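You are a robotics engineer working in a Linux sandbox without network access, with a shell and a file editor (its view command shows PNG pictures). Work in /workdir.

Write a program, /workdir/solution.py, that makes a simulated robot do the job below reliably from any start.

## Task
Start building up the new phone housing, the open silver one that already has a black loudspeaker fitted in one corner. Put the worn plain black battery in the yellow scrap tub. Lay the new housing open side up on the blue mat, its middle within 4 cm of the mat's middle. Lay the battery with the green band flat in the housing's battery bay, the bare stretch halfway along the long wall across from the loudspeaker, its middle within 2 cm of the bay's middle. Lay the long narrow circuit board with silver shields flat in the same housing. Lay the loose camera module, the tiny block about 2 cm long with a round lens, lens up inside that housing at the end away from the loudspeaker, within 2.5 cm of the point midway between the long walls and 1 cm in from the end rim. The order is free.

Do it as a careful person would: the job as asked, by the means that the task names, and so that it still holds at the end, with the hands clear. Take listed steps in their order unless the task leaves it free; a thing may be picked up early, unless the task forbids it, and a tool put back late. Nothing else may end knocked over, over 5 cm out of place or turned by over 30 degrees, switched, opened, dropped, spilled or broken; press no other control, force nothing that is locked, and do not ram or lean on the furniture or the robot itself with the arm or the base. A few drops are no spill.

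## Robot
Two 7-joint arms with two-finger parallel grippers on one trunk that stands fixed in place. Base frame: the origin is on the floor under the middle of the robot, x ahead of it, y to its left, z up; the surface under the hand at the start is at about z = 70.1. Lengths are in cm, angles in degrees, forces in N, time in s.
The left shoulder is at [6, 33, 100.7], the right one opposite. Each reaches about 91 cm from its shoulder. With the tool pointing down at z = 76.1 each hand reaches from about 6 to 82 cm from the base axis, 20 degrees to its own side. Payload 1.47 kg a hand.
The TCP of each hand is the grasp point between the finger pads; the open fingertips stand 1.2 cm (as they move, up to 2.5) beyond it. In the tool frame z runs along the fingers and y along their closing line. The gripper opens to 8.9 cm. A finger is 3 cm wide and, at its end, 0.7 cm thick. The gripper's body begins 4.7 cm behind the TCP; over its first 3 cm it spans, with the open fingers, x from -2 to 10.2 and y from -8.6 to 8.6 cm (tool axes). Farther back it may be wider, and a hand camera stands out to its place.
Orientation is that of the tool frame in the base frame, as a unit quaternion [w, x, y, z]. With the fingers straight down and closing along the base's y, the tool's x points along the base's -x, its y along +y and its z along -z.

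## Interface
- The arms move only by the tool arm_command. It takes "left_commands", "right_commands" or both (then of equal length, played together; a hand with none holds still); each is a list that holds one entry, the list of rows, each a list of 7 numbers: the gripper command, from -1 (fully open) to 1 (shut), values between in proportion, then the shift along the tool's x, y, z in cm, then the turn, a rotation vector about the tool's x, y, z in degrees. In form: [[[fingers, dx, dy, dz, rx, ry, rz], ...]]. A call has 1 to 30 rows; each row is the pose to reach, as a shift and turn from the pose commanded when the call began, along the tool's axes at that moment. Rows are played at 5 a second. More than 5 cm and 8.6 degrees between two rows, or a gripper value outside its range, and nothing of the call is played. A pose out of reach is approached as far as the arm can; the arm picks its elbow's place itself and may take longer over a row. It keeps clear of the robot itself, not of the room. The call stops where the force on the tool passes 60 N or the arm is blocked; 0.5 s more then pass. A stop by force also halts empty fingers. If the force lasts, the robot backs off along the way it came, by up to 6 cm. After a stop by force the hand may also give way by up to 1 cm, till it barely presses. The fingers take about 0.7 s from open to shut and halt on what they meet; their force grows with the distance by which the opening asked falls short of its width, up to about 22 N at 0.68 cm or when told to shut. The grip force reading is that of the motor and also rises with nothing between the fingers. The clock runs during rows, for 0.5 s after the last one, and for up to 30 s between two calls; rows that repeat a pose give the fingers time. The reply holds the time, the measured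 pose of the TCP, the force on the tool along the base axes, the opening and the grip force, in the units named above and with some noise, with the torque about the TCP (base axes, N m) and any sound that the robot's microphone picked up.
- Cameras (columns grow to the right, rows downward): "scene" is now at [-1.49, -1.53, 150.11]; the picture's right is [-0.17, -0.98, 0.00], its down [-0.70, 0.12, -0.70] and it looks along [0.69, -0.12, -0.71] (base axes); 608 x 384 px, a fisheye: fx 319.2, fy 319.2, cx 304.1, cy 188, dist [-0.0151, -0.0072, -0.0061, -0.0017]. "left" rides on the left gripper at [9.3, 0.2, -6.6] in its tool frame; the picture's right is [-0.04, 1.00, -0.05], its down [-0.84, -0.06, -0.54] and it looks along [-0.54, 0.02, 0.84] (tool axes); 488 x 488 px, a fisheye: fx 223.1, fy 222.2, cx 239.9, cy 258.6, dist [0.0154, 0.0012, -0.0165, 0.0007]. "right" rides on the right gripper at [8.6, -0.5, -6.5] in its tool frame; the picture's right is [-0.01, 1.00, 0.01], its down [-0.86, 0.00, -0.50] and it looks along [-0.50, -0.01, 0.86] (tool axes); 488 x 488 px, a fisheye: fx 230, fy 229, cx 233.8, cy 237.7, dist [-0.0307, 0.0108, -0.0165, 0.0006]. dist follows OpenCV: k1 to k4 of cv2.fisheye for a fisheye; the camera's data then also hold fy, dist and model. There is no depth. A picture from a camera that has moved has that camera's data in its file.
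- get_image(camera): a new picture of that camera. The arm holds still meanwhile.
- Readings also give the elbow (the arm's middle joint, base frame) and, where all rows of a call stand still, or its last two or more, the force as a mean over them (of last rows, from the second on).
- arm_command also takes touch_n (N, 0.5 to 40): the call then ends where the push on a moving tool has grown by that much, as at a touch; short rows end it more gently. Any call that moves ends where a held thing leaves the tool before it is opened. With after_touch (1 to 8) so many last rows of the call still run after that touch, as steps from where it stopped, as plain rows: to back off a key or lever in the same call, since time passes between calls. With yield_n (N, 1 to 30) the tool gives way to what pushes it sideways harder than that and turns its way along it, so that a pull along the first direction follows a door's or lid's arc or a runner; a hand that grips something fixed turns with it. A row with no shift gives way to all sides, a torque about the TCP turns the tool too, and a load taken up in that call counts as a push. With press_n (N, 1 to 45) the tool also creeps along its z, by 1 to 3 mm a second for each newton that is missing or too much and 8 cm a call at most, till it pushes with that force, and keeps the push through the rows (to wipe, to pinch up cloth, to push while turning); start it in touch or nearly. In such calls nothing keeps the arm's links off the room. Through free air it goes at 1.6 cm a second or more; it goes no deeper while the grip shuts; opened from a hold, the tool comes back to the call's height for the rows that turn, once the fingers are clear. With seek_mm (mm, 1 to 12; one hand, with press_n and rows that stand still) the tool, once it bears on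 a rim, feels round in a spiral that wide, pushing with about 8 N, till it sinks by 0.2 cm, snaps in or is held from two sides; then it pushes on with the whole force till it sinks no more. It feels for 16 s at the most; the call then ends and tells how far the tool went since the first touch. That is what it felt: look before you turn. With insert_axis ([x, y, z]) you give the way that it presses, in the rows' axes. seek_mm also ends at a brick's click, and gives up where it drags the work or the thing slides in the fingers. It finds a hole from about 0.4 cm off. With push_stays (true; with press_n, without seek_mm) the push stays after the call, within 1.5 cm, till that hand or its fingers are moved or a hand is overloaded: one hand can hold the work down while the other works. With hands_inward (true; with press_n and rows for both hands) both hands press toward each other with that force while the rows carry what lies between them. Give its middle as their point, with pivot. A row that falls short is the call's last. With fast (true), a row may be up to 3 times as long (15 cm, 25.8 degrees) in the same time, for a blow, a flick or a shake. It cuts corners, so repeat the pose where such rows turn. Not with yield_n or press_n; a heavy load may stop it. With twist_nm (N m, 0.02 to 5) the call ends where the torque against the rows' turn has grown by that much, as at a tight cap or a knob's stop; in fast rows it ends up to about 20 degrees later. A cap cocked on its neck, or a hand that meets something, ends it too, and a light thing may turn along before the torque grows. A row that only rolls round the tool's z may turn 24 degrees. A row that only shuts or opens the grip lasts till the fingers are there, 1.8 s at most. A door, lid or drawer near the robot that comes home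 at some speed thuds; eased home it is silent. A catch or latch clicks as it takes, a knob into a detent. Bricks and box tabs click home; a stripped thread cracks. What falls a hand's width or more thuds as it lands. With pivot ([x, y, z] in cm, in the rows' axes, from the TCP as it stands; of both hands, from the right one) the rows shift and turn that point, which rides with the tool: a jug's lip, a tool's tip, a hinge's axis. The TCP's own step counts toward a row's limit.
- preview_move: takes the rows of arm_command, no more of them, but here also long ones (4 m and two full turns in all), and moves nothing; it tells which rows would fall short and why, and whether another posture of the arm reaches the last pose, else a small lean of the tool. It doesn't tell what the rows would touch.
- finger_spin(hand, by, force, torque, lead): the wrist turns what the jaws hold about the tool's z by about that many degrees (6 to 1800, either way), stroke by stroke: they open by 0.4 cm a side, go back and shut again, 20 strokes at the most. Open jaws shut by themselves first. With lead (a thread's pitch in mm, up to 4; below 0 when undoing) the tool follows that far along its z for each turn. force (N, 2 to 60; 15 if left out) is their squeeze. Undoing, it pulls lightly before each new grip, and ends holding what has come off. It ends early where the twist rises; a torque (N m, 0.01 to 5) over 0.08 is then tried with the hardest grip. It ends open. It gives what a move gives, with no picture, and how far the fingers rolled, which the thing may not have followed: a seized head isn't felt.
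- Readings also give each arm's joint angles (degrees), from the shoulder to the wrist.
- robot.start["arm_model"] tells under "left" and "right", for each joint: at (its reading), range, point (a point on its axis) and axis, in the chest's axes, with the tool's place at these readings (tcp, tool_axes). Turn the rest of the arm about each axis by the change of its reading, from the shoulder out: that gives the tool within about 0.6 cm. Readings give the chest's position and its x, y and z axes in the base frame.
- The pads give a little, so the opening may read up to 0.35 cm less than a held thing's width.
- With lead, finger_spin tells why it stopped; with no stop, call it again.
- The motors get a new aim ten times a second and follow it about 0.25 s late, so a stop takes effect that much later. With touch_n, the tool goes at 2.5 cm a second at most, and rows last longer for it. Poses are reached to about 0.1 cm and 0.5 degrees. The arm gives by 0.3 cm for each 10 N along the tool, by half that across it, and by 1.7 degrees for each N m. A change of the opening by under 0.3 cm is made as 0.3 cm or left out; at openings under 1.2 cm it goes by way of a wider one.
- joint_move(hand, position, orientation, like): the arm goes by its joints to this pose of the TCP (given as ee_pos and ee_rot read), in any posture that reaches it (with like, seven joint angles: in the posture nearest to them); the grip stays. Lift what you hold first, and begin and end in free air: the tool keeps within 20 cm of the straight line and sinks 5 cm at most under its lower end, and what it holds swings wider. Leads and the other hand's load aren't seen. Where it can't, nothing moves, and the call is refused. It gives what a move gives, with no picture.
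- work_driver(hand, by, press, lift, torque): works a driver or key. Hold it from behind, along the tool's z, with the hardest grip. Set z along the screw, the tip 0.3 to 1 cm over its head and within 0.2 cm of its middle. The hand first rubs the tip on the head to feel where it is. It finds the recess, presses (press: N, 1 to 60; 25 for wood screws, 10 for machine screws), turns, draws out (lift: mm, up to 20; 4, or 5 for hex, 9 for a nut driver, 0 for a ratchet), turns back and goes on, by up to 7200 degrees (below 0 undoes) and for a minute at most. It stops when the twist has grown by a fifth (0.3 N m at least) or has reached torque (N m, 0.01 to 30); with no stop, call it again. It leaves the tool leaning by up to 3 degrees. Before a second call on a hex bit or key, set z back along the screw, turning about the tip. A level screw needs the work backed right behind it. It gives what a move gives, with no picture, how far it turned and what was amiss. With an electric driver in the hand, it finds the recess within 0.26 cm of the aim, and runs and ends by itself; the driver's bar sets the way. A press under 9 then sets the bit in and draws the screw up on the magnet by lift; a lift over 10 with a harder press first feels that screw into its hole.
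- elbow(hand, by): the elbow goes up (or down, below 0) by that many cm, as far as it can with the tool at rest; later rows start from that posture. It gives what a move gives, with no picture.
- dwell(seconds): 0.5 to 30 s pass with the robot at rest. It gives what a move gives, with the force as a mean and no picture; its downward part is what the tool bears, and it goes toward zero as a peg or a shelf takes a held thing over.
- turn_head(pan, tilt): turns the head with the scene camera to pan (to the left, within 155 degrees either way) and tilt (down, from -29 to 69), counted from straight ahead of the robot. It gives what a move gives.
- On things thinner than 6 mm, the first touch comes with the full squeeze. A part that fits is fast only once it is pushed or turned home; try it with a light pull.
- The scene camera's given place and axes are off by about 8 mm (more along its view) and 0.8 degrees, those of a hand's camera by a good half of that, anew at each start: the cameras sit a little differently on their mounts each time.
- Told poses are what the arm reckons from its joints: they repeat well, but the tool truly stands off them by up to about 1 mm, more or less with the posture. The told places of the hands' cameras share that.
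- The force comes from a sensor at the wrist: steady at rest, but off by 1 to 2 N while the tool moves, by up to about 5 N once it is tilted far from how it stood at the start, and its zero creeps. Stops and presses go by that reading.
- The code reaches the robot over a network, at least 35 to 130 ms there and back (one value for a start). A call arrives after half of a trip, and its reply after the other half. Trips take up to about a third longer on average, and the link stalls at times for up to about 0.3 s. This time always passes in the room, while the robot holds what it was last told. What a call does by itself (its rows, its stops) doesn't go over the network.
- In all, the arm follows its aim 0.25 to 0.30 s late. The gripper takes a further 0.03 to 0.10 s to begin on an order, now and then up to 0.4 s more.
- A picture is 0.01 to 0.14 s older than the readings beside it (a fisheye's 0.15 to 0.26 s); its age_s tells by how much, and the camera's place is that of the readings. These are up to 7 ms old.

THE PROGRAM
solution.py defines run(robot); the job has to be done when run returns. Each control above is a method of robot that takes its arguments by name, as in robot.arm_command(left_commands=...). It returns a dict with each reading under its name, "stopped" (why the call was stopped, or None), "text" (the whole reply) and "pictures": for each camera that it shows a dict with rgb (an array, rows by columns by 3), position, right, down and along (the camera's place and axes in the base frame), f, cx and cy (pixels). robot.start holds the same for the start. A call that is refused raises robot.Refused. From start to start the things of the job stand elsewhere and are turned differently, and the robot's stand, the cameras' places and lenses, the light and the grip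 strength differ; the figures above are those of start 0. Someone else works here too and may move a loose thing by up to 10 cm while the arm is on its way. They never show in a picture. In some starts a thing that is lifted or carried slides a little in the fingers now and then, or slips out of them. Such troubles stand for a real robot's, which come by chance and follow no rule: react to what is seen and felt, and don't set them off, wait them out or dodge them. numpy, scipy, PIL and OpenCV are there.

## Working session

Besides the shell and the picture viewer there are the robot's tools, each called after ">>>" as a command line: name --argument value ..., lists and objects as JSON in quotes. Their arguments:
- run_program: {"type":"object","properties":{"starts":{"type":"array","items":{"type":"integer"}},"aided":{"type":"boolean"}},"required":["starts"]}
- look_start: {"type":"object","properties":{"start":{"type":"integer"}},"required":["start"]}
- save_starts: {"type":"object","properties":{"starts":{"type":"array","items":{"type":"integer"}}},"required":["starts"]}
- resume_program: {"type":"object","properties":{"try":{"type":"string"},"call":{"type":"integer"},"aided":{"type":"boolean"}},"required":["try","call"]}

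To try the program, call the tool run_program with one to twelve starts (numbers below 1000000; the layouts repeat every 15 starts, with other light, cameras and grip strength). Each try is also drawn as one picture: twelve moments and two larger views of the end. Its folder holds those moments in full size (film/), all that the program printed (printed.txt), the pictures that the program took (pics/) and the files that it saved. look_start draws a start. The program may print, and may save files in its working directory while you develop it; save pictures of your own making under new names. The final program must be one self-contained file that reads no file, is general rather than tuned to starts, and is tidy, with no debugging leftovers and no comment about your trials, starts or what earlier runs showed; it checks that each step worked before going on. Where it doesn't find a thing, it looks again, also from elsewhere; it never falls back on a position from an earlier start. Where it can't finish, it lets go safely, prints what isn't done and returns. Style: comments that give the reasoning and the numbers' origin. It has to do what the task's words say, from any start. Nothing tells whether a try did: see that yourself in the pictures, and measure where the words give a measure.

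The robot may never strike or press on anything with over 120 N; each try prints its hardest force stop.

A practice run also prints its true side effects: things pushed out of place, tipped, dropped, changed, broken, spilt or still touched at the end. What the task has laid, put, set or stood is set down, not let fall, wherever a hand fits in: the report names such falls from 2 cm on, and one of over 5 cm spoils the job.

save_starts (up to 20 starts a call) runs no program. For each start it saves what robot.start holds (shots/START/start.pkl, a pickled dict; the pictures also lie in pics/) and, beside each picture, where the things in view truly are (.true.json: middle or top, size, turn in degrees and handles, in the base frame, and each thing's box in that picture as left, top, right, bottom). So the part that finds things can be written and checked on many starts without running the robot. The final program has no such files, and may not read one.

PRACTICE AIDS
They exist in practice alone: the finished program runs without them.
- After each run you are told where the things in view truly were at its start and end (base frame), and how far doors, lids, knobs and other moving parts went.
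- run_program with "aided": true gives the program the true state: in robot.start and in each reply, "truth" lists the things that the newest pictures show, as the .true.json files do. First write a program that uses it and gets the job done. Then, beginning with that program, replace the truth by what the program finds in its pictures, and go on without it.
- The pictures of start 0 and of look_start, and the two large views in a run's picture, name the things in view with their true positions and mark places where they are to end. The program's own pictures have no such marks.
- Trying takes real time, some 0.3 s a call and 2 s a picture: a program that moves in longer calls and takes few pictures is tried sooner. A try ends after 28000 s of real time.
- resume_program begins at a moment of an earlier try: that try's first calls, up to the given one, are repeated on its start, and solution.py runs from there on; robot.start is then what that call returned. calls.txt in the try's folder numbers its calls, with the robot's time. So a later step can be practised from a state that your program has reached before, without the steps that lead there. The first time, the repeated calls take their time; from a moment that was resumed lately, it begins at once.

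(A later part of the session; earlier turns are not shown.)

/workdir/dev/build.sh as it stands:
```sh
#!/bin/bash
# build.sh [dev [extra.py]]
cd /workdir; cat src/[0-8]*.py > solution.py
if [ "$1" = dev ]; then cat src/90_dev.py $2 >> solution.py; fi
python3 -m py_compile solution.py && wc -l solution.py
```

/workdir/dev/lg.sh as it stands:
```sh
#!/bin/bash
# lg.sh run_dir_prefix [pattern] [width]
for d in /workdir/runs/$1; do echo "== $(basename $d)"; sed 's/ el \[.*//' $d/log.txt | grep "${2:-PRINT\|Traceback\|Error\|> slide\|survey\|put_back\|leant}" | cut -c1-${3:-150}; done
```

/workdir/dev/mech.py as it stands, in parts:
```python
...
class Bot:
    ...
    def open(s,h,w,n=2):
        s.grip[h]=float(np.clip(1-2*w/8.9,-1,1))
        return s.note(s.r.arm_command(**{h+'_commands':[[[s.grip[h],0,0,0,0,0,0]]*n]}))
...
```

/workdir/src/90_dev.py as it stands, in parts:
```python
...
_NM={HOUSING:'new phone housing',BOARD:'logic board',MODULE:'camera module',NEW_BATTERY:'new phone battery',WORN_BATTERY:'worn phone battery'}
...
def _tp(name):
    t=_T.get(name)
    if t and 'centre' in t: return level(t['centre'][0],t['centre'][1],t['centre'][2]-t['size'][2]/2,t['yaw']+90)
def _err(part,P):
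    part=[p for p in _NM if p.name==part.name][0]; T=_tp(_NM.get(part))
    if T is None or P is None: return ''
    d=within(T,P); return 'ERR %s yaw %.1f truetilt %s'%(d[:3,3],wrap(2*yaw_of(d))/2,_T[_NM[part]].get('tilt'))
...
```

```bash
cd /workdir && cat src/12_things.py
```

```text
def is_blue(rgb):
    red, green, blue = np.moveaxis(rgb, -1, 0)
    return (red < 0.58 * blue) & (green > red + 10) & (blue > 0.9 * green) & (blue > 35)


def is_yellow(rgb):
    red, green, blue = np.moveaxis(rgb, -1, 0)
    return (blue < 0.5 * red) & (green > blue + 0.22 * red) & (green < red) & (red > 40)


def greenness(rgb):
    return (rgb[1] - max(rgb[0], 0.8 * rgb[2])) / (rgb[1] + 30)


def goldness(view, pose, u, v):
    """How golden the most golden sixth of a square of 1 cm is."""
    rgb = view.sample(apply(pose @ level(u, v), Sheet(1, 1, 0.08, 0.2).points))[0]
    red, green, blue = np.moveaxis(rgb, -1, 0)
    return np.percentile((np.minimum(red, 1.3 * green) - blue) / (rgb.max(axis=2) + 30), 84)


def saturation(rgb):
    return np.ptp(rgb) / (rgb.max() + 30)


def colour_at(view, pose, u, v, length, width, height):
    points = apply(pose @ level(u, v), Sheet(length, width, min(length, width) / 6, height).points)
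    return np.median(view.sample(points)[0], axis=(0, 1))


def plainest(views, pose):
    """The views in the order of how near and how nearly from above they show a place."""
    points = apply(pose, Sheet(4, 4, 2).points)
    return sorted(views, key=lambda view: -np.mean(view.sample(points)[1] * view.steepness(points)) ** 3
                  / np.linalg.norm(place_of(view.pose) - place_of(pose)))


def shows_lens(view, pose):
    """Whether there is silver all round a dark lens, and a colourless cable."""
    angle, radius = np.meshgrid(np.arange(8) * np.pi / 4, np.linspace(0.1, 0.45, 8))
    rings = np.dstack([radius * np.cos(angle) - 0.46, radius * np.sin(angle), 0 * angle + 0.45])
    rgb = view.sample(apply(pose, rings))[0]
    lens, block = np.median(rgb[:3].mean(axis=2)), rgb[4:].min(axis=2).max(axis=0)
    cable = colour_at(view, pose, 0.5, 0, 0.4, 0.3, 0.15)
    return block.min() > 1.15 * lens + 10 and saturation(cable) < 0.35


def has_marks(part, views, pose):
    """Tells a part by its colours from other things with like edges."""
    views = plainest(views, pose)[:2]
    view = views[0]
    if part is MODULE:
        return any(shows_lens(view, pose) for view in views)
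    if part is HOUSING:  # a black loudspeaker round a grey cover: the old housing has none
        def contrast(sign):
            one, cover, other = (colour_at(view, pose, sign * u, sign * -2.7, 0.7, 0.7, 0.4).mean()
                                 for u in (-6.9, -5.45, -4.0))
            return cover / (max(one, other) + 9)
        return contrast(1) > max(1.15, contrast(-1))
    if part is BOARD:  # gold connectors beside colourless shields; glare can bleach one or the other
        gold = [[goldness(view, pose, u, v) - max(abs(goldness(view, pose, shield, -0.87)) for shield in (-3.6, 2.2))
                 for u, v in ((-4.7, -0.87), (3.4, -0.87), (4.0, 0.8))] for view in views]
        return np.max(gold, axis=0).mean() > 0.07
    # A battery is black (grey levels of 45 to 85); the worn one has no green, even just beyond its ends.
    black = [colour_at(view, pose, u, 0, 1.5, 3.4, 0.35) for u in (-3.5, -1, 1.5)]
    stripes = [3.5] if part is NEW_BATTERY else np.linspace(-5.5, 5.5, 12)
    green = max(greenness(colour_at(view, pose, u, 0, 0.5, 3.6, 0.35)) for u in stripes) - greenness(black[1])
    return (all(rgb.mean() < 125 and saturation(rgb) < 0.3 for rgb in black)
            and (green > 0.1) == (part is NEW_BATTERY))


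def outlines(mask):
    return cv2.findContours(mask.astype(np.uint8), cv2.RETR_EXTERNAL, cv2.CHAIN_APPROX_NONE)[0]


def filled(mask):
    closed = cv2.morphologyEx(mask.astype(np.uint8), cv2.MORPH_CLOSE, square(2))
    return cv2.drawContours(closed, outlines(closed), -1, 1, cv2.FILLED)


def boxes(mask, sheet, centre, radius):
    """Pose (u along it), length and width of each blob in a mask, largest first, without
    appendages thinner than twice `radius`."""
    disc = cv2.getStructuringElement(cv2.MORPH_ELLIPSE, square(radius / sheet.cell).shape)
    solid = cv2.morphologyEx(filled(mask), cv2.MORPH_OPEN, disc)
    for outline in sorted(outlines(solid), key=cv2.contourArea, reverse=True):
        (column, row), size, yaw = cv2.minAreaRect(outline)
        pose = centre @ level(sheet.u[0] + column * sheet.cell, sheet.v[0] + row * sheet.cell, 0,
                              yaw + 90 * (size[1] > size[0]))
        yield pose, max(size) * sheet.cell, min(size) * sheet.cell


def colour_share(test, views, points):
    """For each point, the share of the views that see it in which it has a colour."""
    hits, total = 0, 1e-6
    for view in views:
        rgb, clear = view.sample(points)
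        weight = clear * view.steepness(points) ** 4
        hits, total = hits + weight * test(cv2.blur(rgb, (3, 3))), total + weight
    return hits / total


def find_mat(views, height):
    """The mat's pose (x away from the robot, y along it), its depth and its length, or None."""
    sheet, centre = Sheet(80, 120, 0.25), level(55, 0, height)
    blue = colour_share(is_blue, views, apply(centre, sheet.points)) > 0.4
    for pose, length, depth in boxes(blue, sheet, centre, 1.5):
        if length * depth > 700:  # about half of the mat's 45 x 30 cm
            return level(*place_of(pose), wrap(2 * (yaw_of(pose) - 90)) / 2), depth, length
    return None


TUB_HEIGHT = 4.5  # give or take 0.3


def find_tubs(views, centre, span, slack=0):
    """Pose, length and width of what is yellow and about 14 x 8.5 cm. On the plane of the rim
    all views agree on its outline; from one side only, it looks up to `slack` larger."""
    sheet = Sheet(span, span, span / 300, TUB_HEIGHT)
    yellow = colour_share(lambda rgb: filled(is_yellow(rgb)), views, apply(centre, sheet.points)) > 0.9
    return [box for box in boxes(yellow, sheet, centre, 2.6)  # printed suns and brass tools are thinner
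            if 11 < box[1] < 17 + slack and 6.5 < box[2] < 11 + slack]


def follow_tub(views, pose, length, width):
    """The pose of a tub of known size, even with a battery on its rim, if it is still near there."""
    shape = Patch(-length / 2, length / 2, -width / 2, width / 2, 0, TUB_HEIGHT, BLACK, 1.0)
    tub = Part("the tub", length, width, 2 * TUB_HEIGHT, 0.35, (shape,), (), ())  # compared at half height: its rim
    score, pose = fit(tub.outline, views, pose, LYING)
    return pose if score > 0.5 else None


def silhouette(view, pose, length, width, height):
    """The pixels that a box covers."""
    corners = product(np.linspace(-0.5, 0.5, 7) * length, np.linspace(-0.5, 0.5, 5) * width, (0, height))
    hull = cv2.convexHull(view.pixels(apply(pose, list(corners))).round().astype(np.int32))
    return cv2.fillConvexPoly(np.zeros(view.grey.shape, np.uint8), hull, 1) > 0


def tall_points(views, centre, length, width):
    """Points of the bench where something stands over 1.5 cm tall. An edge lies at the height
    at which the views agree best about it; glare and shadows agree at none."""
    sheet, blur, agreement = Sheet(length, width, 0.15), 1.3, []
    points = apply(centre, sheet.points)
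    for height in np.arange(0, 5.3, 0.4):
        field, energy, total = 0, 0, 1  # as if one more view showed nothing: a few agree by chance
        for view in views:
            grey, clear = view.sample(points + height * UP, "grey")
            seen, weight = edges(grey, blur), cv2.erode(clear, square(2 * blur)) * view.steepness(points)
            field, energy, total = field + seen * weight[..., None], energy + power(seen) * weight, total + weight
        shared, whole = (cv2.GaussianBlur(sums / total, (0, 0), 3.3) for sums in (power(field) / total, energy))
        agreement.append(shared / (whole + 0.08))
    agreement = np.array(agreement)
    flat, tall = maximum_filter(agreement[:3].max(axis=0), 3), agreement[4:-1].max(axis=0)
    return points[(tall == maximum_filter(agreement.max(axis=0), 7)) & (tall > np.maximum(flat + 0.2, 0.3))]


# ------------------------------------------------------------------------------- calibration

def match_spot(spot, window):
    """Offset (cells) of a small picture from the middle of a larger one, if it is unmistakable."""
    likeness = cv2.matchTemplate(window, spot, cv2.TM_CCOEFF_NORMED)
    _, best, _, (x, y) = cv2.minMaxLoc(likeness)
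    reach = len(likeness) // 2
    if best < 0.85 or max(abs(x - reach), abs(y - reach)) == reach:
        return None
    n = likeness[y - 1:y + 2, x - 1:x + 2].copy()
    skew = (n[0, 0] + n[2, 2] - n[0, 2] - n[2, 0]) / 4
    bend = np.array([[n[1, 0] + n[1, 2] - 2 * best, skew], [skew, n[0, 1] + n[2, 1] - 2 * best]])
    likeness[max(y - 4, 0):y + 5, max(x - 4, 0):x + 5] = 0
    if np.linalg.eigvalsh(bend).max() > -0.012 or likeness.max() > best - 0.06:
        return None  # a mere line, or a repeating pattern
    return [x - reach, y - reach] - np.linalg.solve(bend, [n[1, 2] - n[1, 0], n[2, 1] - n[0, 1]]) / 2


def track_corners(views, centre):
    """Rays to corners on the bench that show in three views or more: corners x views x 3,
    zero where a view doesn't show a corner."""
    sheet = Sheet(56, 70, 0.1)
    points = apply(centre, sheet.points)
    half, reach = 11, 31  # cells: spots of 2.3 cm, sought up to 2 cm off
    tops = []
    for view in views:
        rgb, clear = view.sample(points)
        usable = (clear * view.steepness(points) > 0.62).astype(np.uint8)
        tops.append((cv2.GaussianBlur(rgb, (0, 0), 0.8), cv2.erode(usable, square(half + 1))))
    unused = np.zeros(points.shape[:2], np.uint8)
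    unused[reach:-reach, reach:-reach] = 1
    tracks = []
    for top, usable in tops:
        corners = cv2.goodFeaturesToTrack(top.mean(axis=2), 150, 0.004, 14, mask=usable & unused, blockSize=9)
        for x, y in [] if corners is None else corners.reshape(-1, 2).astype(int).tolist():
            spot = top[y - half:y + half + 1, x - half:x + half + 1]
            rays = np.zeros((len(views), 3))
            for ray, view, (other, shown) in zip(rays, views, tops):
                window = other[y - reach:y + reach + 1, x - reach:x + reach + 1]
                offset = match_spot(spot, window) if shown[y, x] else None
                if offset is not None:
                    ray[:] = view.rays(view.pixels(points[y, x] + centre[:3, :2] @ offset * sheet.cell))
            if rays.any(axis=1).sum() >= 3:
                tracks.append(rays)
                cv2.circle(unused, (x, y), 10, 0, -1)
    return np.array(tracks)


def calibrate(views, centre):
    """Each hand camera's mounting error (some 5 mm and half a degree), by making the rays to
    each corner on the bench meet. None if they can't be made to."""
    rays = track_corners(views, centre)
    if len(rays) < 30:
        return None
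    shown = rays.any(axis=2)
    cameras = sorted({view.camera for view in views})
    noise = 0.04  # of a ray's miss, and of where the arm truly stood for a view
    spread = np.r_[np.full(6 * len(cameras), 0.45), np.full(3 * len(views), noise)]

    def mounts(x):
        return dict(zip(cameras, x[:6 * len(cameras)].reshape(-1, 6)))

    def meet(x, weight):
        """By how much each ray misses the point that is nearest to all rays of its corner."""
        for view in views:
            view.mount(mounts(x)[view.camera])
        poses = np.array([view.pose for view in views])
        eyes = poses[:, :3, 3] + x[6 * len(cameras):].reshape(-1, 3)
        along = np.einsum("jab,kjb->kja", poses[:, :3, :3], rays)
        across = np.eye(3) - along[..., None] * along[..., None, :]
        weighed = across * weight[..., None, None]
        points = np.linalg.solve(weighed.sum(axis=1) + 1e-9 * np.eye(3),
                                 np.einsum("kjab,jb->ka", weighed, eyes)[..., None])[..., 0]
        return np.einsum("kjab,kjb->kja", across, points[:, None] - eyes)

    def residuals(x, weight):
        misses = meet(x, weight) * np.sqrt(weight)[..., None]
        return np.r_[misses[shown].ravel() / noise, x / spread]

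    x, weight = np.zeros(len(spread)), shown.astype(float)
    for tolerance in (0.4, 0.15, 0.06, noise):  # false matches lose their weight step by step
        weight = shown / (1 + (meet(x, weight) ** 2).sum(axis=2) / tolerance ** 2) ** 2
        x = least_squares(residuals, x, args=(weight,), method="lm", max_nfev=4 * (len(x) + 1)).x
    misses = np.linalg.norm(meet(x, weight), axis=2)[shown]
    return mounts(x) if np.median(misses) < 2 * noise else None
```

```bash
cd /workdir && python3 - <<'E'
p='src/90_dev.py'; s=open(p).read()
s=s.replace("part=[p for p in _NM if p.name==part.name][0]; T=_tp(_NM.get(part))","part=([p for p in _NM if p.name==part.name]+[None])[0]; T=_tp(_NM.get(part))")
open(p,'w').write(s)
E
dev/build.sh dev dev/x10.py; cat dev/ev.sh dev/tr.py dev/res.py dev/pv.py; ls
```

```text
1758 solution.py
#!/bin/bash
cd /workdir/dev; ./lg.sh "$1" 'PRINT\|> push\|> stage\|Traceback' 200 | sed 's/Trying again: //; s/PRINT//; s/<.*>//; s/the //g; s/new //;s/circuit //;s/camera //; s/a finger met something beside/BLK/; s/fingers didn.t close on/MISS/; s/slipped out of fingers/SLIP/; s/is no longer where it was seen/GONE/;s/test drop/DROP/; s/> push/sl/; s/battery/bat/;s/housing/hou/; s/Done: all.*/DONE/; s/doesn.t lie as it was seen/NOTASSEEN/' | awk '/^==/{printf "\n%s: ",$2;next}{$2="";printf "%s;",$0}' | sed 's/  */ /g' | cut -c1-${2:-700}; echo
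# tr.py run from to : compact trace of tries
import sys,re
L=open(f'/workdir/runs/{sys.argv[1]}/log.txt').read().split('\n'); a,b=map(int,sys.argv[2:4]); o=''; last=''
for l in L:
    m=re.match(r'\s*(\d+) +\S+ +(.*)',l)
    if not m or not a<=int(m[1])<=b: continue
    s=m[2].replace(' t0.0','').replace('new ','').replace('circuit ','').replace('camera ','')
    if s.startswith('. arm'): last=re.search(r' o (\S+)',s)[1]
    elif s.startswith('= lies_right') and 'local' in s: print('\n'+m[1],s[13:].replace('local ','').replace('True','T').replace('False','F').replace('true ',''),end=' ')
    elif s.startswith('= locate') and ('worn' in s or len(sys.argv)>4): print('\n'+m[1],re.sub(r'\(.*s\)','',s[9:]),end=' ')
    elif s.startswith('> pick'): print(s.split()[2][:4],re.search(r'G\([^,]*',s)[0]+')',re.findall(r' t[\d.]+>',s) or '',end=' ')
    elif s.startswith('> push'): print('push',s.split()[2][:4],s.split('>')[-1],end=' ')
    elif s.startswith('= feel'): print('f'+s.split('->')[1].split()[0],end=' ')
    elif s.startswith('!'): print(s[:40],end=' ')
    elif s.startswith('PRINT'): print('o'+last,s.replace('PRINT','').replace('Trying again: ','').replace('the ','')[:24],end='|')
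print()
# res.py run-glob : final verdict from the last recorded truth of aided runs
from rec import *
for d in sorted(glob.glob('/workdir/runs/'+sys.argv[1])):
    T=pickle.load(open(sorted(glob.glob(d+'/p[0-9]*.pkl'))[-1],'rb'))['truth']; H=tpose(T['new phone housing']); s=os.path.basename(d)
    s+=' h %.1f t%d'%(np.hypot(*(H[:2,3]-T['blue silicone mat']['centre'][:2])),T['new phone housing']['tilt'])
    s+=' | w %.1f t%d'%(np.hypot(*(np.array(T['worn phone battery']['centre'][:2])-T['scrap tub']['top'][:2])),T['worn phone battery']['tilt'])
    for k in ('camera module','logic board','new phone battery'):
        L=S.within(H,tpose(T[k])); s+=' | %s %s y%.0f t%d'%(k[0],L[:3,3],S.yaw_of(L),T[k]['tilt'])
    print(s)
# pv.py cols scale run:n,n ... or run:a-b[/step]  (program's own pics by call number)
import sys,glob,cv2,os,re
from old import mont
ims=[];lab=[]
for a in sys.argv[3:]:
    r,ns=a.split(':'); F={int(os.path.basename(f).split('_')[0]):f for f in glob.glob(f'/workdir/runs/{r}/pics/*.png')}
    for s in ns.split(','):
        m=re.match(r'(\d+)(?:-(\d+))?(?:/(\d+))?',s); lo=int(m[1]); hi=int(m[2] or 0)
        K=[k for k in sorted(F) if lo<=k<=hi][::int(m[3] or 1)] if hi else [min(k for k in F if k>=lo)]
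        for k in K: ims.append(cv2.resize(cv2.imread(F[k]),(488,488))); lab.append(f'{r[-3:]}:{k}')
mont(ims,int(sys.argv[1]),'/workdir/view/a.png',float(sys.argv[2]),lab)
__pycache__
dev
pics
runs
shots
solution.py
src
src_v009
src_v013
src_v016
src_v018
src_v020
src_v021
src_v024
src_v025
src_v026
src_v027
src_v028
start0
view
```

>>> run_program --starts '[224,225,226,231]' --aided true

```text
start 224: the program ran to its end; ended at 382 s after 278 calls; force stops 0; side effects: none; picture: runs/030_start224/film.png
truly, at the start (base frame, cm): worn phone battery middle [50.7, -5.8, 70.7], turned 96.0 degrees; scrap tub top [63.4, -30.4, 70.7], turned -179.0 degrees; new phone housing middle [42.3, 22.6, 73.7], turned -84.0 degrees; blue silicone mat middle [47.8, 6.5, 70.5], turned -93.0 degrees; new phone battery middle [70.9, -12.8, 70.4], turned -78.0 degrees; new housing battery bay top [41.6, 23.8, 73.5], turned -84.0 degrees; logic board middle [67.4, -2.4, 70.4], turned -176.0 degrees; camera module middle [60.6, 14.2, 70.8], turned -41.0 degrees; new housing bracket seat top [49.1, 23.7, 73.5], turned -84.0 degrees; yellow scrap tub middle [63.4, -30.4, 72.6], turned -179.0 degrees; cracked loudspeaker middle [37.3, 19.7, 73.6], turned -84.0 degrees; tool case lid middle [43.5, 22.0, 73.2], turned to -0.0 degrees (shut 0.0, open 178.0); cable bracket middle [58.8, -7.0, 70.6], turned -80.0 degrees; new charging board middle [35.3, 22.8, 73.6], turned -84.0 degrees; brass screwdriver with a blue ring middle [44.9, -11.8, 71.2], turned -79.0 degrees; faceted silver screwdriver middle [44.4, 20.8, 71.3], turned -79.0 degrees
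truly, at the end (base frame, cm): worn phone battery middle [63.6, -30.5, 70.8], turned 180.0 degrees; scrap tub top [63.5, -30.4, 70.7], turned -179.0 degrees; new phone housing middle [47.5, 6.4, 70.9], turned -168.0 degrees; blue silicone mat middle [47.8, 6.5, 70.5], turned -93.0 degrees; new phone battery middle [70.9, -12.8, 70.4], turned -78.0 degrees; new housing battery bay top [48.7, 7.2, 70.6], turned -168.0 degrees; logic board middle [67.4, -2.4, 70.4], turned -176.0 degrees; camera module middle [60.6, 14.2, 70.8], turned -41.0 degrees; new housing bracket seat top [49.3, -0.2, 70.6], turned -168.0 degrees; tool case lid middle [43.6, 21.8, 73.2], turned to -0.0 degrees (shut 0.0, open 178.0); ribbed driver swivel cap middle [39.9, 22.3, 71.4], turned to 0.0 degrees (shut 0.0, open 360.0); teal driver swivel cap middle [39.5, 21.0, 71.3], turned to 0.0 degrees (shut 0.0, open 360.0); ribbed silver screwdriver middle [45.9, 24.0, 71.4], turned -74.0 degrees; faceted driver swivel cap middle [38.3, 19.5, 71.3], turned to 0.0 degrees (shut 0.0, open 360.0); pale green cable tie middle [42.6, 33.7, 67.5], turned 135.0 degrees; teal screwdriver middle [45.5, 22.6, 71.3], turned -75.0 degrees
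truly, parts that move: tool case lid turns from 0 (shut) to 178 (open) degrees: -0 at the start, -0 to -0 on the way, -0 at the end; tweezer leg turns from 0 (shut) to 3 (open) degrees: -0 at the start, -0 to -0 on the way, -0 at the end; blue ringed driver swivel cap turns from 0 (shut) to 360 (open) degrees: 0 at the start, 0 to 0 on the way, 0 at the end; clear drawer slides from -42 (shut) to 130 (open) mm: 0 at the start, 0 to 0 on the way, 0 at the end; black ringed driver swivel cap turns from 0 (shut) to 360 (open) degrees: -0 at the start, -0 to -0 on the way, -0 at the end; extractor rotor turns from 0 (shut) to 360 (open) degrees: -0 at the start, -0 to -0 on the way, -0 at the end; teal driver swivel cap turns from 0 (shut) to 360 (open) degrees: -0 at the start, -0 to -0 on the way, 0 at the end; faceted driver swivel cap turns from 0 (shut) to 360 (open) degrees: 0 at the start, 0 to 0 on the way, 0 at the end
Done: all five parts were seen in their places.

start 225: the program ran to its end; ended at 521 s after 380 calls; force stops 0; side effects: none; picture: runs/030_start225/film.png
truly, at the start (base frame, cm): worn phone battery middle [57.0, 2.6, 70.5], turned 107.0 degrees; scrap tub top [87.9, -29.3, 70.5], turned -76.0 degrees; new phone housing middle [46.5, 32.6, 73.5], turned -80.0 degrees; blue silicone mat middle [53.7, 14.6, 70.3], turned -87.0 degrees; new phone battery middle [83.0, -17.5, 70.2], turned -79.0 degrees; new housing battery bay top [45.6, 33.7, 73.3], turned -80.0 degrees; logic board middle [79.4, 20.0, 70.2], turned 125.0 degrees; new housing bracket seat top [53.1, 34.2, 73.3], turned -80.0 degrees; tool case lid middle [47.7, 32.0, 73.0], turned to -0.0 degrees (shut 0.0, open 178.0); new charging board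 middle [39.4, 32.3, 73.5], turned -80.0 degrees; cracked loudspeaker middle [41.7, 29.3, 73.4], turned -80.0 degrees; clear tool case middle [47.7, 32.1, 71.4], turned -81.0 degrees; faceted silver screwdriver middle [48.7, 31.0, 71.1], turned -75.0 degrees; tweezer leg middle [45.1, -7.3, 70.9], turned to -0.0 degrees (shut 0.0, open 3.0); small red and white brush middle [51.7, 28.8, 70.9], turned 99.0 degrees; curved tweezers middle [46.0, -7.3, 70.6], turned -20.0 degrees
truly, at the end (base frame, cm): worn phone battery middle [89.0, -32.5, 70.7], turned -74.0 degrees; scrap tub top [89.0, -32.5, 70.5], turned -73.0 degrees; new phone housing middle [53.6, 14.4, 70.7], turned -162.0 degrees; blue silicone mat middle [53.7, 14.6, 70.3], turned -87.0 degrees; new phone battery middle [83.2, -17.1, 70.2], turned -79.0 degrees; new housing battery bay top [54.6, 15.3, 70.4], turned -162.0 degrees; logic board middle [79.4, 20.0, 70.2], turned 125.0 degrees; camera module middle [65.5, 23.1, 70.6], turned 130.0 degrees; new housing bracket seat top [56.0, 8.0, 70.4], turned -162.0 degrees; tool case lid middle [47.8, 31.9, 73.0], turned to -0.0 degrees (shut 0.0, open 178.0); ribbed driver swivel cap middle [44.1, 32.2, 71.2], turned to 0.0 degrees (shut 0.0, open 360.0); teal driver swivel cap middle [43.8, 30.8, 71.1], turned to -0.0 degrees (shut 0.0, open 360.0); clear tool case middle [47.8, 32.0, 71.4], turned -81.0 degrees; ribbed silver screwdriver middle [49.9, 34.3, 71.2], turned -70.0 degrees; faceted silver screwdriver middle [48.8, 30.9, 71.1], turned -75.0 degrees; teal screwdriver middle [49.7, 32.9, 71.2], turned -71.0 degrees
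truly, parts that move: tool case lid turns from 0 (shut) to 178 (open) degrees: -0 at the start, -0 to -0 on the way, -0 at the end; tweezer leg turns from 0 (shut) to 3 (open) degrees: -0 at the start, -0 to -0 on the way, -0 at the end; black ringed driver swivel cap turns from 0 (shut) to 360 (open) degrees: -0 at the start, -0 to -0 on the way, -0 at the end; clear drawer slides from -42 (shut) to 130 (open) mm: 0 at the start, 0 to 0 on the way, 0 at the end; blue ringed driver swivel cap turns from 0 (shut) to 360 (open) degrees: 0 at the start, 0 to 0 on the way, 0 at the end; extractor rotor turns from 0 (shut) to 360 (open) degrees: -0 at the start, -0 to -0 on the way, -0 at the end; extractor power key slides from 0 (shut) to 2 (open) mm: -0 at the start, -0 to -0 on the way, -0 at the end; faceted driver swivel cap turns from 0 (shut) to 360 (open) degrees: -0 at the start, -0 to -0 on the way, -0 at the end
Done: all five parts were seen in their places.

start 226: the program ran to its end; ended at 470 s after 352 calls; force stops 0; side effects: none; picture: runs/030_start226/film.png
truly, at the start (base frame, cm): worn phone battery middle [49.4, 0.2, 70.3], turned 81.0 degrees; scrap tub top [68.3, -29.3, 70.2], turned -40.0 degrees; new phone housing middle [39.5, 28.5, 73.3], turned -78.0 degrees; blue silicone mat middle [46.5, 12.0, 70.1], turned -91.0 degrees; new phone battery middle [70.4, -15.8, 70.0], turned -96.0 degrees; new housing battery bay top [38.6, 29.6, 73.0], turned -78.0 degrees; logic board middle [72.3, 8.5, 70.0], turned -174.0 degrees; camera module middle [58.8, 20.1, 70.4], turned -85.0 degrees; new housing bracket seat top [46.0, 30.3, 73.1], turned -78.0 degrees; brass screwdriver with a blue ring middle [44.3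, -6.4, 70.8], turned -77.0 degrees; tweezer leg middle [36.5, -9.3, 70.7], turned to -0.0 degrees (shut 0.0, open 3.0); curved tweezers middle [37.4, -9.3, 70.3], turned -24.0 degrees; tool case lid middle [40.7, 28.0, 72.8], turned to -0.0 degrees (shut 0.0, open 178.0); cracked loudspeaker middle [34.8, 25.1, 73.2], turned -78.0 degrees; new charging board middle [32.4, 28.0, 73.2], turned -78.0 degrees; faceted silver screwdriver middle [41.7, 26.9, 70.9], turned -73.0 degrees
truly, at the end (base frame, cm): worn phone battery middle [71.8, -32.4, 70.4], turned 139.0 degrees; scrap tub top [71.8, -32.5, 70.2], turned -41.0 degrees; new phone housing middle [46.3, 11.8, 70.4], turned -166.0 degrees; blue silicone mat middle [46.5, 12.0, 70.1], turned -91.0 degrees; new phone battery middle [70.4, -15.8, 70.0], turned -96.0 degrees; new housing battery bay top [47.5, 12.7, 70.2], turned -166.0 degrees; logic board middle [72.3, 8.5, 70.0], turned -174.0 degrees; camera module middle [58.8, 20.1, 70.4], turned -85.0 degrees; new housing bracket seat top [48.4, 5.3, 70.2], turned -166.0 degrees; tool case lid middle [40.8, 27.9, 72.8], turned to -0.0 degrees (shut 0.0, open 178.0); ribbed driver swivel cap middle [37.1, 28.0, 70.9], turned to 0.0 degrees (shut 0.0, open 360.0); teal driver swivel cap middle [36.8, 26.6, 70.9], turned to -0.0 degrees (shut 0.0, open 360.0); ribbed silver screwdriver middle [42.9, 30.3, 71.0], turned -68.0 degrees; faceted driver swivel cap middle [35.8, 25.0, 70.9], turned to 0.0 degrees (shut 0.0, open 360.0); teal screwdriver middle [42.6, 28.9, 70.9], turned -69.0 degrees; clear tool case middle [40.8, 28.0, 71.2], turned -79.0 degrees
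truly, parts that move: tweezer leg turns from 0 (shut) to 3 (open) degrees: -0 at the start, -0 to -0 on the way, -0 at the end; tool case lid turns from 0 (shut) to 178 (open) degrees: -0 at the start, -0 to -0 on the way, -0 at the end; faceted driver swivel cap turns from 0 (shut) to 360 (open) degrees: 0 at the start, 0 to 0 on the way, 0 at the end; black ringed driver swivel cap turns from 0 (shut) to 360 (open) degrees: -0 at the start, -0 to -0 on the way, -0 at the end; blue ringed driver swivel cap turns from 0 (shut) to 360 (open) degrees: 0 at the start, 0 to 0 on the way, 0 at the end; spray bottle trigger turns from 0 (shut) to 20 (open) degrees: -0 at the start, -0 to -0 on the way, -0 at the end; clear drawer slides from -42 (shut) to 130 (open) mm: 0 at the start, 0 to 0 on the way, 0 at the end; extractor rotor turns from 0 (shut) to 360 (open) degrees: -0 at the start, -0 to -0 on the way, -0 at the end
Done: all five parts were seen in their places.

start 231: the program ran to its end; ended at 389 s after 278 calls; force stops 0; side effects: none; picture: runs/030_start231/film.png
truly, at the start (base frame, cm): worn phone battery middle [47.2, -12.7, 70.2], turned 91.0 degrees; scrap tub top [56.2, -38.3, 70.2], turned 60.0 degrees; new phone housing middle [42.2, 17.6, 73.2], turned -87.0 degrees; blue silicone mat middle [46.0, 0.0, 70.0], turned -99.0 degrees; new phone battery middle [68.3, -13.9, 69.9], turned -110.0 degrees; new housing battery bay top [41.6, 18.9, 73.0], turned -87.0 degrees; logic board middle [70.4, -3.2, 69.9], turned -119.0 degrees; camera module middle [59.4, 5.7, 70.3], turned -81.0 degrees; new housing bracket seat top [49.0, 18.4, 73.0], turned -87.0 degrees; brass screwdriver with a blue ring middle [41.2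, -17.9, 70.7], turned -85.0 degrees; cable bracket middle [55.5, -14.7, 70.1], turned -87.0 degrees; blue ringed driver swivel cap middle [35.0, -18.4, 70.7], turned to 0.0 degrees (shut 0.0, open 360.0); vibration motor middle [57.5, -5.7, 70.2], turned -89.0 degrees; tweezer leg middle [33.0, -19.6, 70.6], turned to -0.0 degrees (shut 0.0, open 3.0); curved tweezers middle [33.9, -19.8, 70.3], turned -33.0 degrees; new charging board middle [35.2, 18.3, 73.1], turned -87.0 degrees
truly, at the end (base frame, cm): worn phone battery middle [56.2, -38.4, 70.4], turned 60.0 degrees; scrap tub top [56.2, -38.2, 70.2], turned 60.0 degrees; new phone housing middle [46.0, 0.0, 70.4], turned 155.0 degrees; blue silicone mat middle [46.0, 0.0, 70.0], turned -99.0 degrees; new phone battery middle [68.3, -13.9, 69.9], turned -110.0 degrees; new housing battery bay top [47.4, 0.0, 70.1], turned 155.0 degrees; logic board middle [70.4, -3.2, 69.9], turned -119.0 degrees; camera module middle [59.4, 5.7, 70.3], turned -81.0 degrees; new housing bracket seat top [43.4, -6.3, 70.1], turned 155.0 degrees; tweezer leg middle [33.0, -19.6, 70.6], turned to -0.0 degrees (shut 0.0, open 3.0); curved tweezers middle [33.9, -19.8, 70.3], turned -33.0 degrees; tool case lid middle [43.4, 16.9, 72.7], turned to -0.0 degrees (shut 0.0, open 178.0); ribbed driver swivel cap middle [39.7, 17.6, 70.9], turned to -0.0 degrees (shut 0.0, open 360.0); brass screwdriver with a blue ring middle [41.2, -17.9, 70.7], turned -85.0 degrees; pale green cable tie middle [44.0, 27.6, 67.0], turned 129.0 degrees; teal driver swivel cap middle [39.3, 16.3, 70.8], turned to -0.0 degrees (shut 0.0, open 360.0)
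truly, parts that move: blue ringed driver swivel cap turns from 0 (shut) to 360 (open) degrees: 0 at the start, 0 to 0 on the way, 0 at the end; tweezer leg turns from 0 (shut) to 3 (open) degrees: -0 at the start, -0 to -0 on the way, -0 at the end; tool case lid turns from 0 (shut) to 178 (open) degrees: -0 at the start, -0 to -0 on the way, -0 at the end; black ringed driver swivel cap turns from 0 (shut) to 360 (open) degrees: -0 at the start, -0 to -0 on the way, -0 at the end; clear drawer slides from -42 (shut) to 130 (open) mm: 0 at the start, 0 to 0 on the way, 0 at the end; faceted driver swivel cap turns from 0 (shut) to 360 (open) degrees: -0 at the start, -0 to -0 on the way, -0 at the end; teal driver swivel cap turns from 0 (shut) to 360 (open) degrees: -0 at the start, -0 to -0 on the way, -0 at the end; ribbed driver swivel cap turns from 0 (shut) to 360 (open) degrees: -0 at the start, -0 to -0 on the way, -0 at the end
Done: all five parts were seen in their places.
```

```bash
cd /workdir/dev && ./ev.sh '030*' 1200; for r in 225 226; do grep -n "shove\|follow_tub\|= locate\|PRINT\|> pick\|> push" ../runs/030_start$r/log.txt | cut -c1-200; done
```

```text
030_start224: 92 DROP worn bat 4.97;95 worn bat SLIP;123 DROP worn bat 4.58;126 worn bat SLIP;204 DROP hou 6.76;207 hou SLIP;278 DONE;
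030_start225: 105 DROP worn bat 5.65;108 worn bat SLIP;141 MISS worn bat alone;190 DROP worn bat 7.12;193 worn bat SLIP;306 DROP hou 10.21;309 hou SLIP;380 DONE;
030_start226: 101 DROP worn bat 7.67;104 worn bat SLIP;167 DROP worn bat 7.34;170 worn bat SLIP;279 DROP hou 10.60;282 hou SLIP;352 DONE;
030_start231: 92 DROP worn bat 5.44;95 worn bat SLIP;123 DROP worn bat 4.95;126 worn bat SLIP;207 DROP hou 8.10;210 hou SLIP;278 DONE;

55: 85 134.1 = locate  worn battery -> <57.00 2.60 70.24 y-163.1 t0.0> (1.8s) ERR [-0.    0.   -0.11] yaw -0.1 truetilt 0
57: 85 134.1 > pick  worn battery <57.00 2.60 70.24 y-163.1 t0.0> right G(0,0,0,4.2) <0.04 -0.00 2.81 y180.0 t30.0> <87.84 -29.36 70.23 y-165.5 t0.0>
80:105 171.5 PRINT test drop worn battery 5.65
84:108 175.3 PRINT Trying again: the worn battery slipped out of the fingers
90:118 183.8 = follow_tub [v25 v26 v27] <87.84 -29.36 70.08 y-165.5 t0.0> 12.93 8.13 -> <88.03 -29.91 70.08 y-162.3 t0.0> (0.0s) 
120:127 192.7 = locate  worn battery -> <81.53 -22.53 69.97 y-171.9 t5.6> (2.2s) ERR [ 0.   -0.23 -0.08] yaw 0.1 truetilt 180
122:127 192.7 > pick  worn battery <81.53 -22.53 69.97 y-171.9 t1.6> right G(0,0,0,4.2) <0.29 -0.00 2.81 y180.0 t35.0> <88.03 -29.91 70.23 y-162.3 t0.0>
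140:141 214.3 PRINT Trying again: the fingers didn't close on the worn battery alone
146:151 223.7 = follow_tub [v32 v33 v34] <88.03 -29.91 70.08 y-162.3 t0.0> 12.93 8.13 -> <88.07 -29.93 70.08 y-162.4 t0.0> (0.0s) 
214:172 246.5 = locate  worn battery -> <81.33 -21.90 69.95 y-169.1 t0.0> (6.3s) ERR [-0.01 -0.21 -0.1 ] yaw 0.9 truetilt 180
216:172 246.5 > pick  worn battery <81.33 -21.90 69.95 y-169.1 t0.0> right G(2.8,0,0,4.2) <2.71 0.00 2.79 y180.0 t25.0> <88.07 -29.93 70.23 y-162.4 t0.0>
236:190 272.1 PRINT test drop worn battery 7.12
240:193 275.2 PRINT Trying again: the worn battery slipped out of the fingers
246:203 283.4 = follow_tub [v44 v45 v46] <88.07 -29.93 70.08 y-162.4 t0.0> 12.93 8.13 -> <88.11 -30.06 70.08 y-163.0 t0.0> (0.0s) 
334:215 300.1 = locate  worn battery -> <83.25 -24.63 70.01 y-167.2 t0.0> (6.9s) ERR [ 0.02 -0.14 -0.04] yaw -0.2 truetilt 180
336:215 300.1 > shove_tub  [0.   2.39 0.  ]
350:230 320.5 = follow_tub [v51 v52 v53] <88.81 -32.37 70.08 y-163.0 t0.0> 12.93 8.13 -> <88.99 -32.65 70.08 y-163.7 t0.0> (0.0s) 
358:239 327.5 = locate  worn battery -> <83.26 -24.62 70.01 y-167.1 t0.0> (0.4s) ERR [ 0.03 -0.13 -0.04] yaw -0.1 truetilt 180
360:239 327.5 > pick  worn battery <83.26 -24.62 70.01 y-167.1 t0.0> right G(0,0,0,4.2) <0.29 -0.00 2.81 y180.0 t35.0> <88.99 -32.65 70.23 y-163.7 t0.0>
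394:273 370.2 = follow_tub [v60 v61 v62] <88.99 -32.65 70.08 y-163.7 t0.0> 12.93 8.13 -> <89.05 -32.68 70.08 y-163.6 t0.0> (0.0s) 
403:273 370.2 = locate  worn battery -> <88.96 -32.65 70.33 y-163.7 t0.0> (0.8s) ERR [-0.08 -0.13 -0.22] yaw 0.3 truetilt 180
413:283 390.3 = locate  new housing -> <46.55 32.57 73.11 y10.7 t0.0> (8.9s) ERR [ 0.04 -0.03 -0.04] yaw 0.7 truetilt 2
416:286 394.8 > pick  new housing <46.55 32.57 73.11 y10.7 t0.0> left G(-0.5,0,0,7.8) <-0.50 0.00 1.61 y0.0 t0.0> <53.51 14.42 70.33 y-72.2 t0.0>
439:306 423.2 PRINT test drop new housing 10.21
443:309 426.3 PRINT Trying again: the new housing slipped out of the fingers
469:319 435.6 = locate  new housing -> <49.59 22.55 71.96 y-78.7 t13.3> (7.0s) ERR [-0.05  0.   -0.09] yaw 0.3 truetilt 12
472:322 445.2 > pick  new housing <49.59 22.55 71.96 y-78.8 t9.3> left G(-0.5,0,0,7.8) <-0.50 0.00 1.61 y0.0 t0.0> <53.51 14.42 70.33 y-72.2 t0.0>
513:359 491.5 = locate  new housing -> <53.56 14.35 70.29 y-72.2 t0.0> (0.5s) ERR [ 0.04 -0.05 -0.06] yaw -0.2 truetilt 0
521:369 504.7 = follow_tub [v79 v80 v81] <89.05 -32.68 70.08 y-163.6 t0.0> 12.93 8.13 -> <89.06 -32.68 70.08 y-163.6 t0.0> (0.0s) 
530:369 504.7 = locate  worn battery -> <88.96 -32.66 70.33 y-163.7 t0.0> (0.9s) ERR [-0.08 -0.15 -0.22] yaw 0.3 truetilt 180
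539:379 518.2 = locate  new housing -> <53.54 14.33 70.27 y-72.2 t0.0> (0.5s) ERR [ 0.04 -0.07 -0.08] yaw -0.2 truetilt 0
542:380 521.1 PRINT Done: all five parts were seen in their places.
52: 82 126.6 = locate  worn battery -> <49.29 0.15 70.07 y-9.4 t0.0> (2.0s) ERR [ 0.1   0.06 -0.08] yaw -0.4 truetilt 0
54: 82 126.6 > pick  worn battery <49.29 0.15 70.07 y-9.4 t0.0> right G(0,0,0,4.2) <0.00 0.00 2.38 y0.0 t0.0> <68.20 -29.22 70.02 y50.3 t0.0>
75:101 159.1 PRINT test drop worn battery 7.67
79:104 162.1 PRINT Trying again: the worn battery slipped out of the fingers
85:114 170.4 = follow_tub [v25 v26 v27] <68.20 -29.22 69.87 y-129.7 t0.0> 13.87 8.00 -> <68.30 -29.26 69.87 y-129.8 t0.0> (0.0s) 
181:126 185.3 = locate  worn battery -> <64.50 -23.00 69.83 y47.3 t0.0> (6.8s) ERR [ 0.   -0.   -0.02] yaw 0.3 truetilt 0
183:126 185.3 > shove_tub  [0.   1.96 0.  ]
195:140 205.6 = follow_tub [v32 v33 v34] <69.82 -30.52 69.87 y-129.8 t0.0> 13.87 8.00 -> <70.16 -30.91 69.87 y-130.5 t0.0> (0.0s) 
203:149 213.8 = locate  worn battery -> <64.47 -22.99 69.82 y47.3 t0.0> (0.3s) ERR [ 0.01 -0.03 -0.03] yaw 0.3 truetilt 0
205:149 213.8 > pick  worn battery <64.47 -22.99 69.82 y47.3 t0.0> right G(0,0,0,4.2) <0.00 0.00 2.38 y0.0 t0.0> <70.16 -30.91 70.02 y49.5 t0.0>
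225:167 239.0 PRINT test drop worn battery 7.34
229:170 242.1 PRINT Trying again: the worn battery slipped out of the fingers
235:180 251.2 = follow_tub [v40 v41 v42] <70.16 -30.91 69.87 y-130.5 t0.0> 13.87 8.00 -> <70.16 -30.91 69.87 y-130.3 t0.0> (0.0s) 
257:189 259.2 = locate  worn battery -> <65.89 -24.94 69.82 y49.0 t0.0> (1.4s) ERR [ 0.03  0.02 -0.03] yaw 0.0 truetilt 0
259:189 259.2 > shove_tub  [0.   1.71 0.  ]
271:203 279.6 = follow_tub [v46 v47 v48] <71.42 -31.98 69.87 y-130.3 t0.0> 13.87 8.00 -> <71.73 -32.35 69.87 y-131.0 t0.0> (0.0s) 
279:212 286.2 = locate  worn battery -> <65.89 -24.93 69.82 y49.1 t0.0> (0.4s) ERR [ 0.03  0.01 -0.03] yaw 0.1 truetilt 0
281:212 286.2 > pick  worn battery <65.89 -24.93 69.82 y49.1 t0.0> right G(0,0,0,4.2) <0.00 0.00 2.38 y0.0 t0.0> <71.73 -32.35 70.02 y49.0 t0.0>
315:246 329.2 = follow_tub [v55 v56 v57] <71.73 -32.35 69.87 y-131.0 t0.0> 13.87 8.00 -> <71.80 -32.39 69.87 y-131.1 t0.0> (0.0s) 
320:246 329.2 = locate  worn battery -> <71.76 -32.40 70.22 y48.6 t0.0> (0.3s) ERR [ 0.02 -0.03 -0.03] yaw -0.4 truetilt 0
332:256 346.4 = locate  new housing -> <39.48 28.44 72.91 y12.6 t0.0> (7.7s) ERR [-0.03 -0.05 -0.04] yaw 0.6 truetilt 1
335:259 350.3 > pick  new housing <39.48 28.44 72.91 y12.6 t0.0> left G(-0.5,0,0,7.8) <-0.50 0.00 1.61 y0.0 t0.0> <46.30 11.99 70.12 y-76.2 t0.0>
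358:279 378.1 PRINT test drop new housing 10.60
362:282 381.1 PRINT Trying again: the new housing slipped out of the fingers
381:292 390.2 = locate  new housing -> <42.71 19.23 71.91 y-78.9 t13.9> (6.1s) ERR [-0.15 -0.07  0.06] yaw 0.1 truetilt 13
384:295 398.9 > pick  new housing <42.71 19.23 71.91 y-78.9 t9.9> left G(-0.5,0,0,7.8) <-0.50 0.00 1.61 y0.0 t0.0> <46.30 11.99 70.12 y-76.2 t0.0>
424:331 443.3 = locate  new housing -> <46.30 11.78 70.12 y-76.1 t0.0> (0.4s) ERR [ 0.02 -0.01  0.07] yaw -0.1 truetilt 0
431:341 454.3 = follow_tub [v74 v75 v76] <71.80 -32.39 69.87 y-131.1 t0.0> 13.87 8.00 -> <71.79 -32.39 69.87 y-131.1 t0.0> (0.0s) 
436:341 454.3 = locate  worn battery -> <71.76 -32.40 70.22 y48.5 t0.0> (0.2s) ERR [ 0.02 -0.03 -0.03] yaw -0.5 truetilt 0
445:351 467.0 = locate  new housing -> <46.31 11.75 70.07 y-76.1 t0.0> (0.4s) ERR [ 0.05 -0.    0.02] yaw -0.1 truetilt 0
448:352 469.8 PRINT Done: all five parts were seen in their places.
```

```bash
cd /workdir && cp -r src src_v030 && dev/build.sh dev
```

```text
1730 solution.py
```

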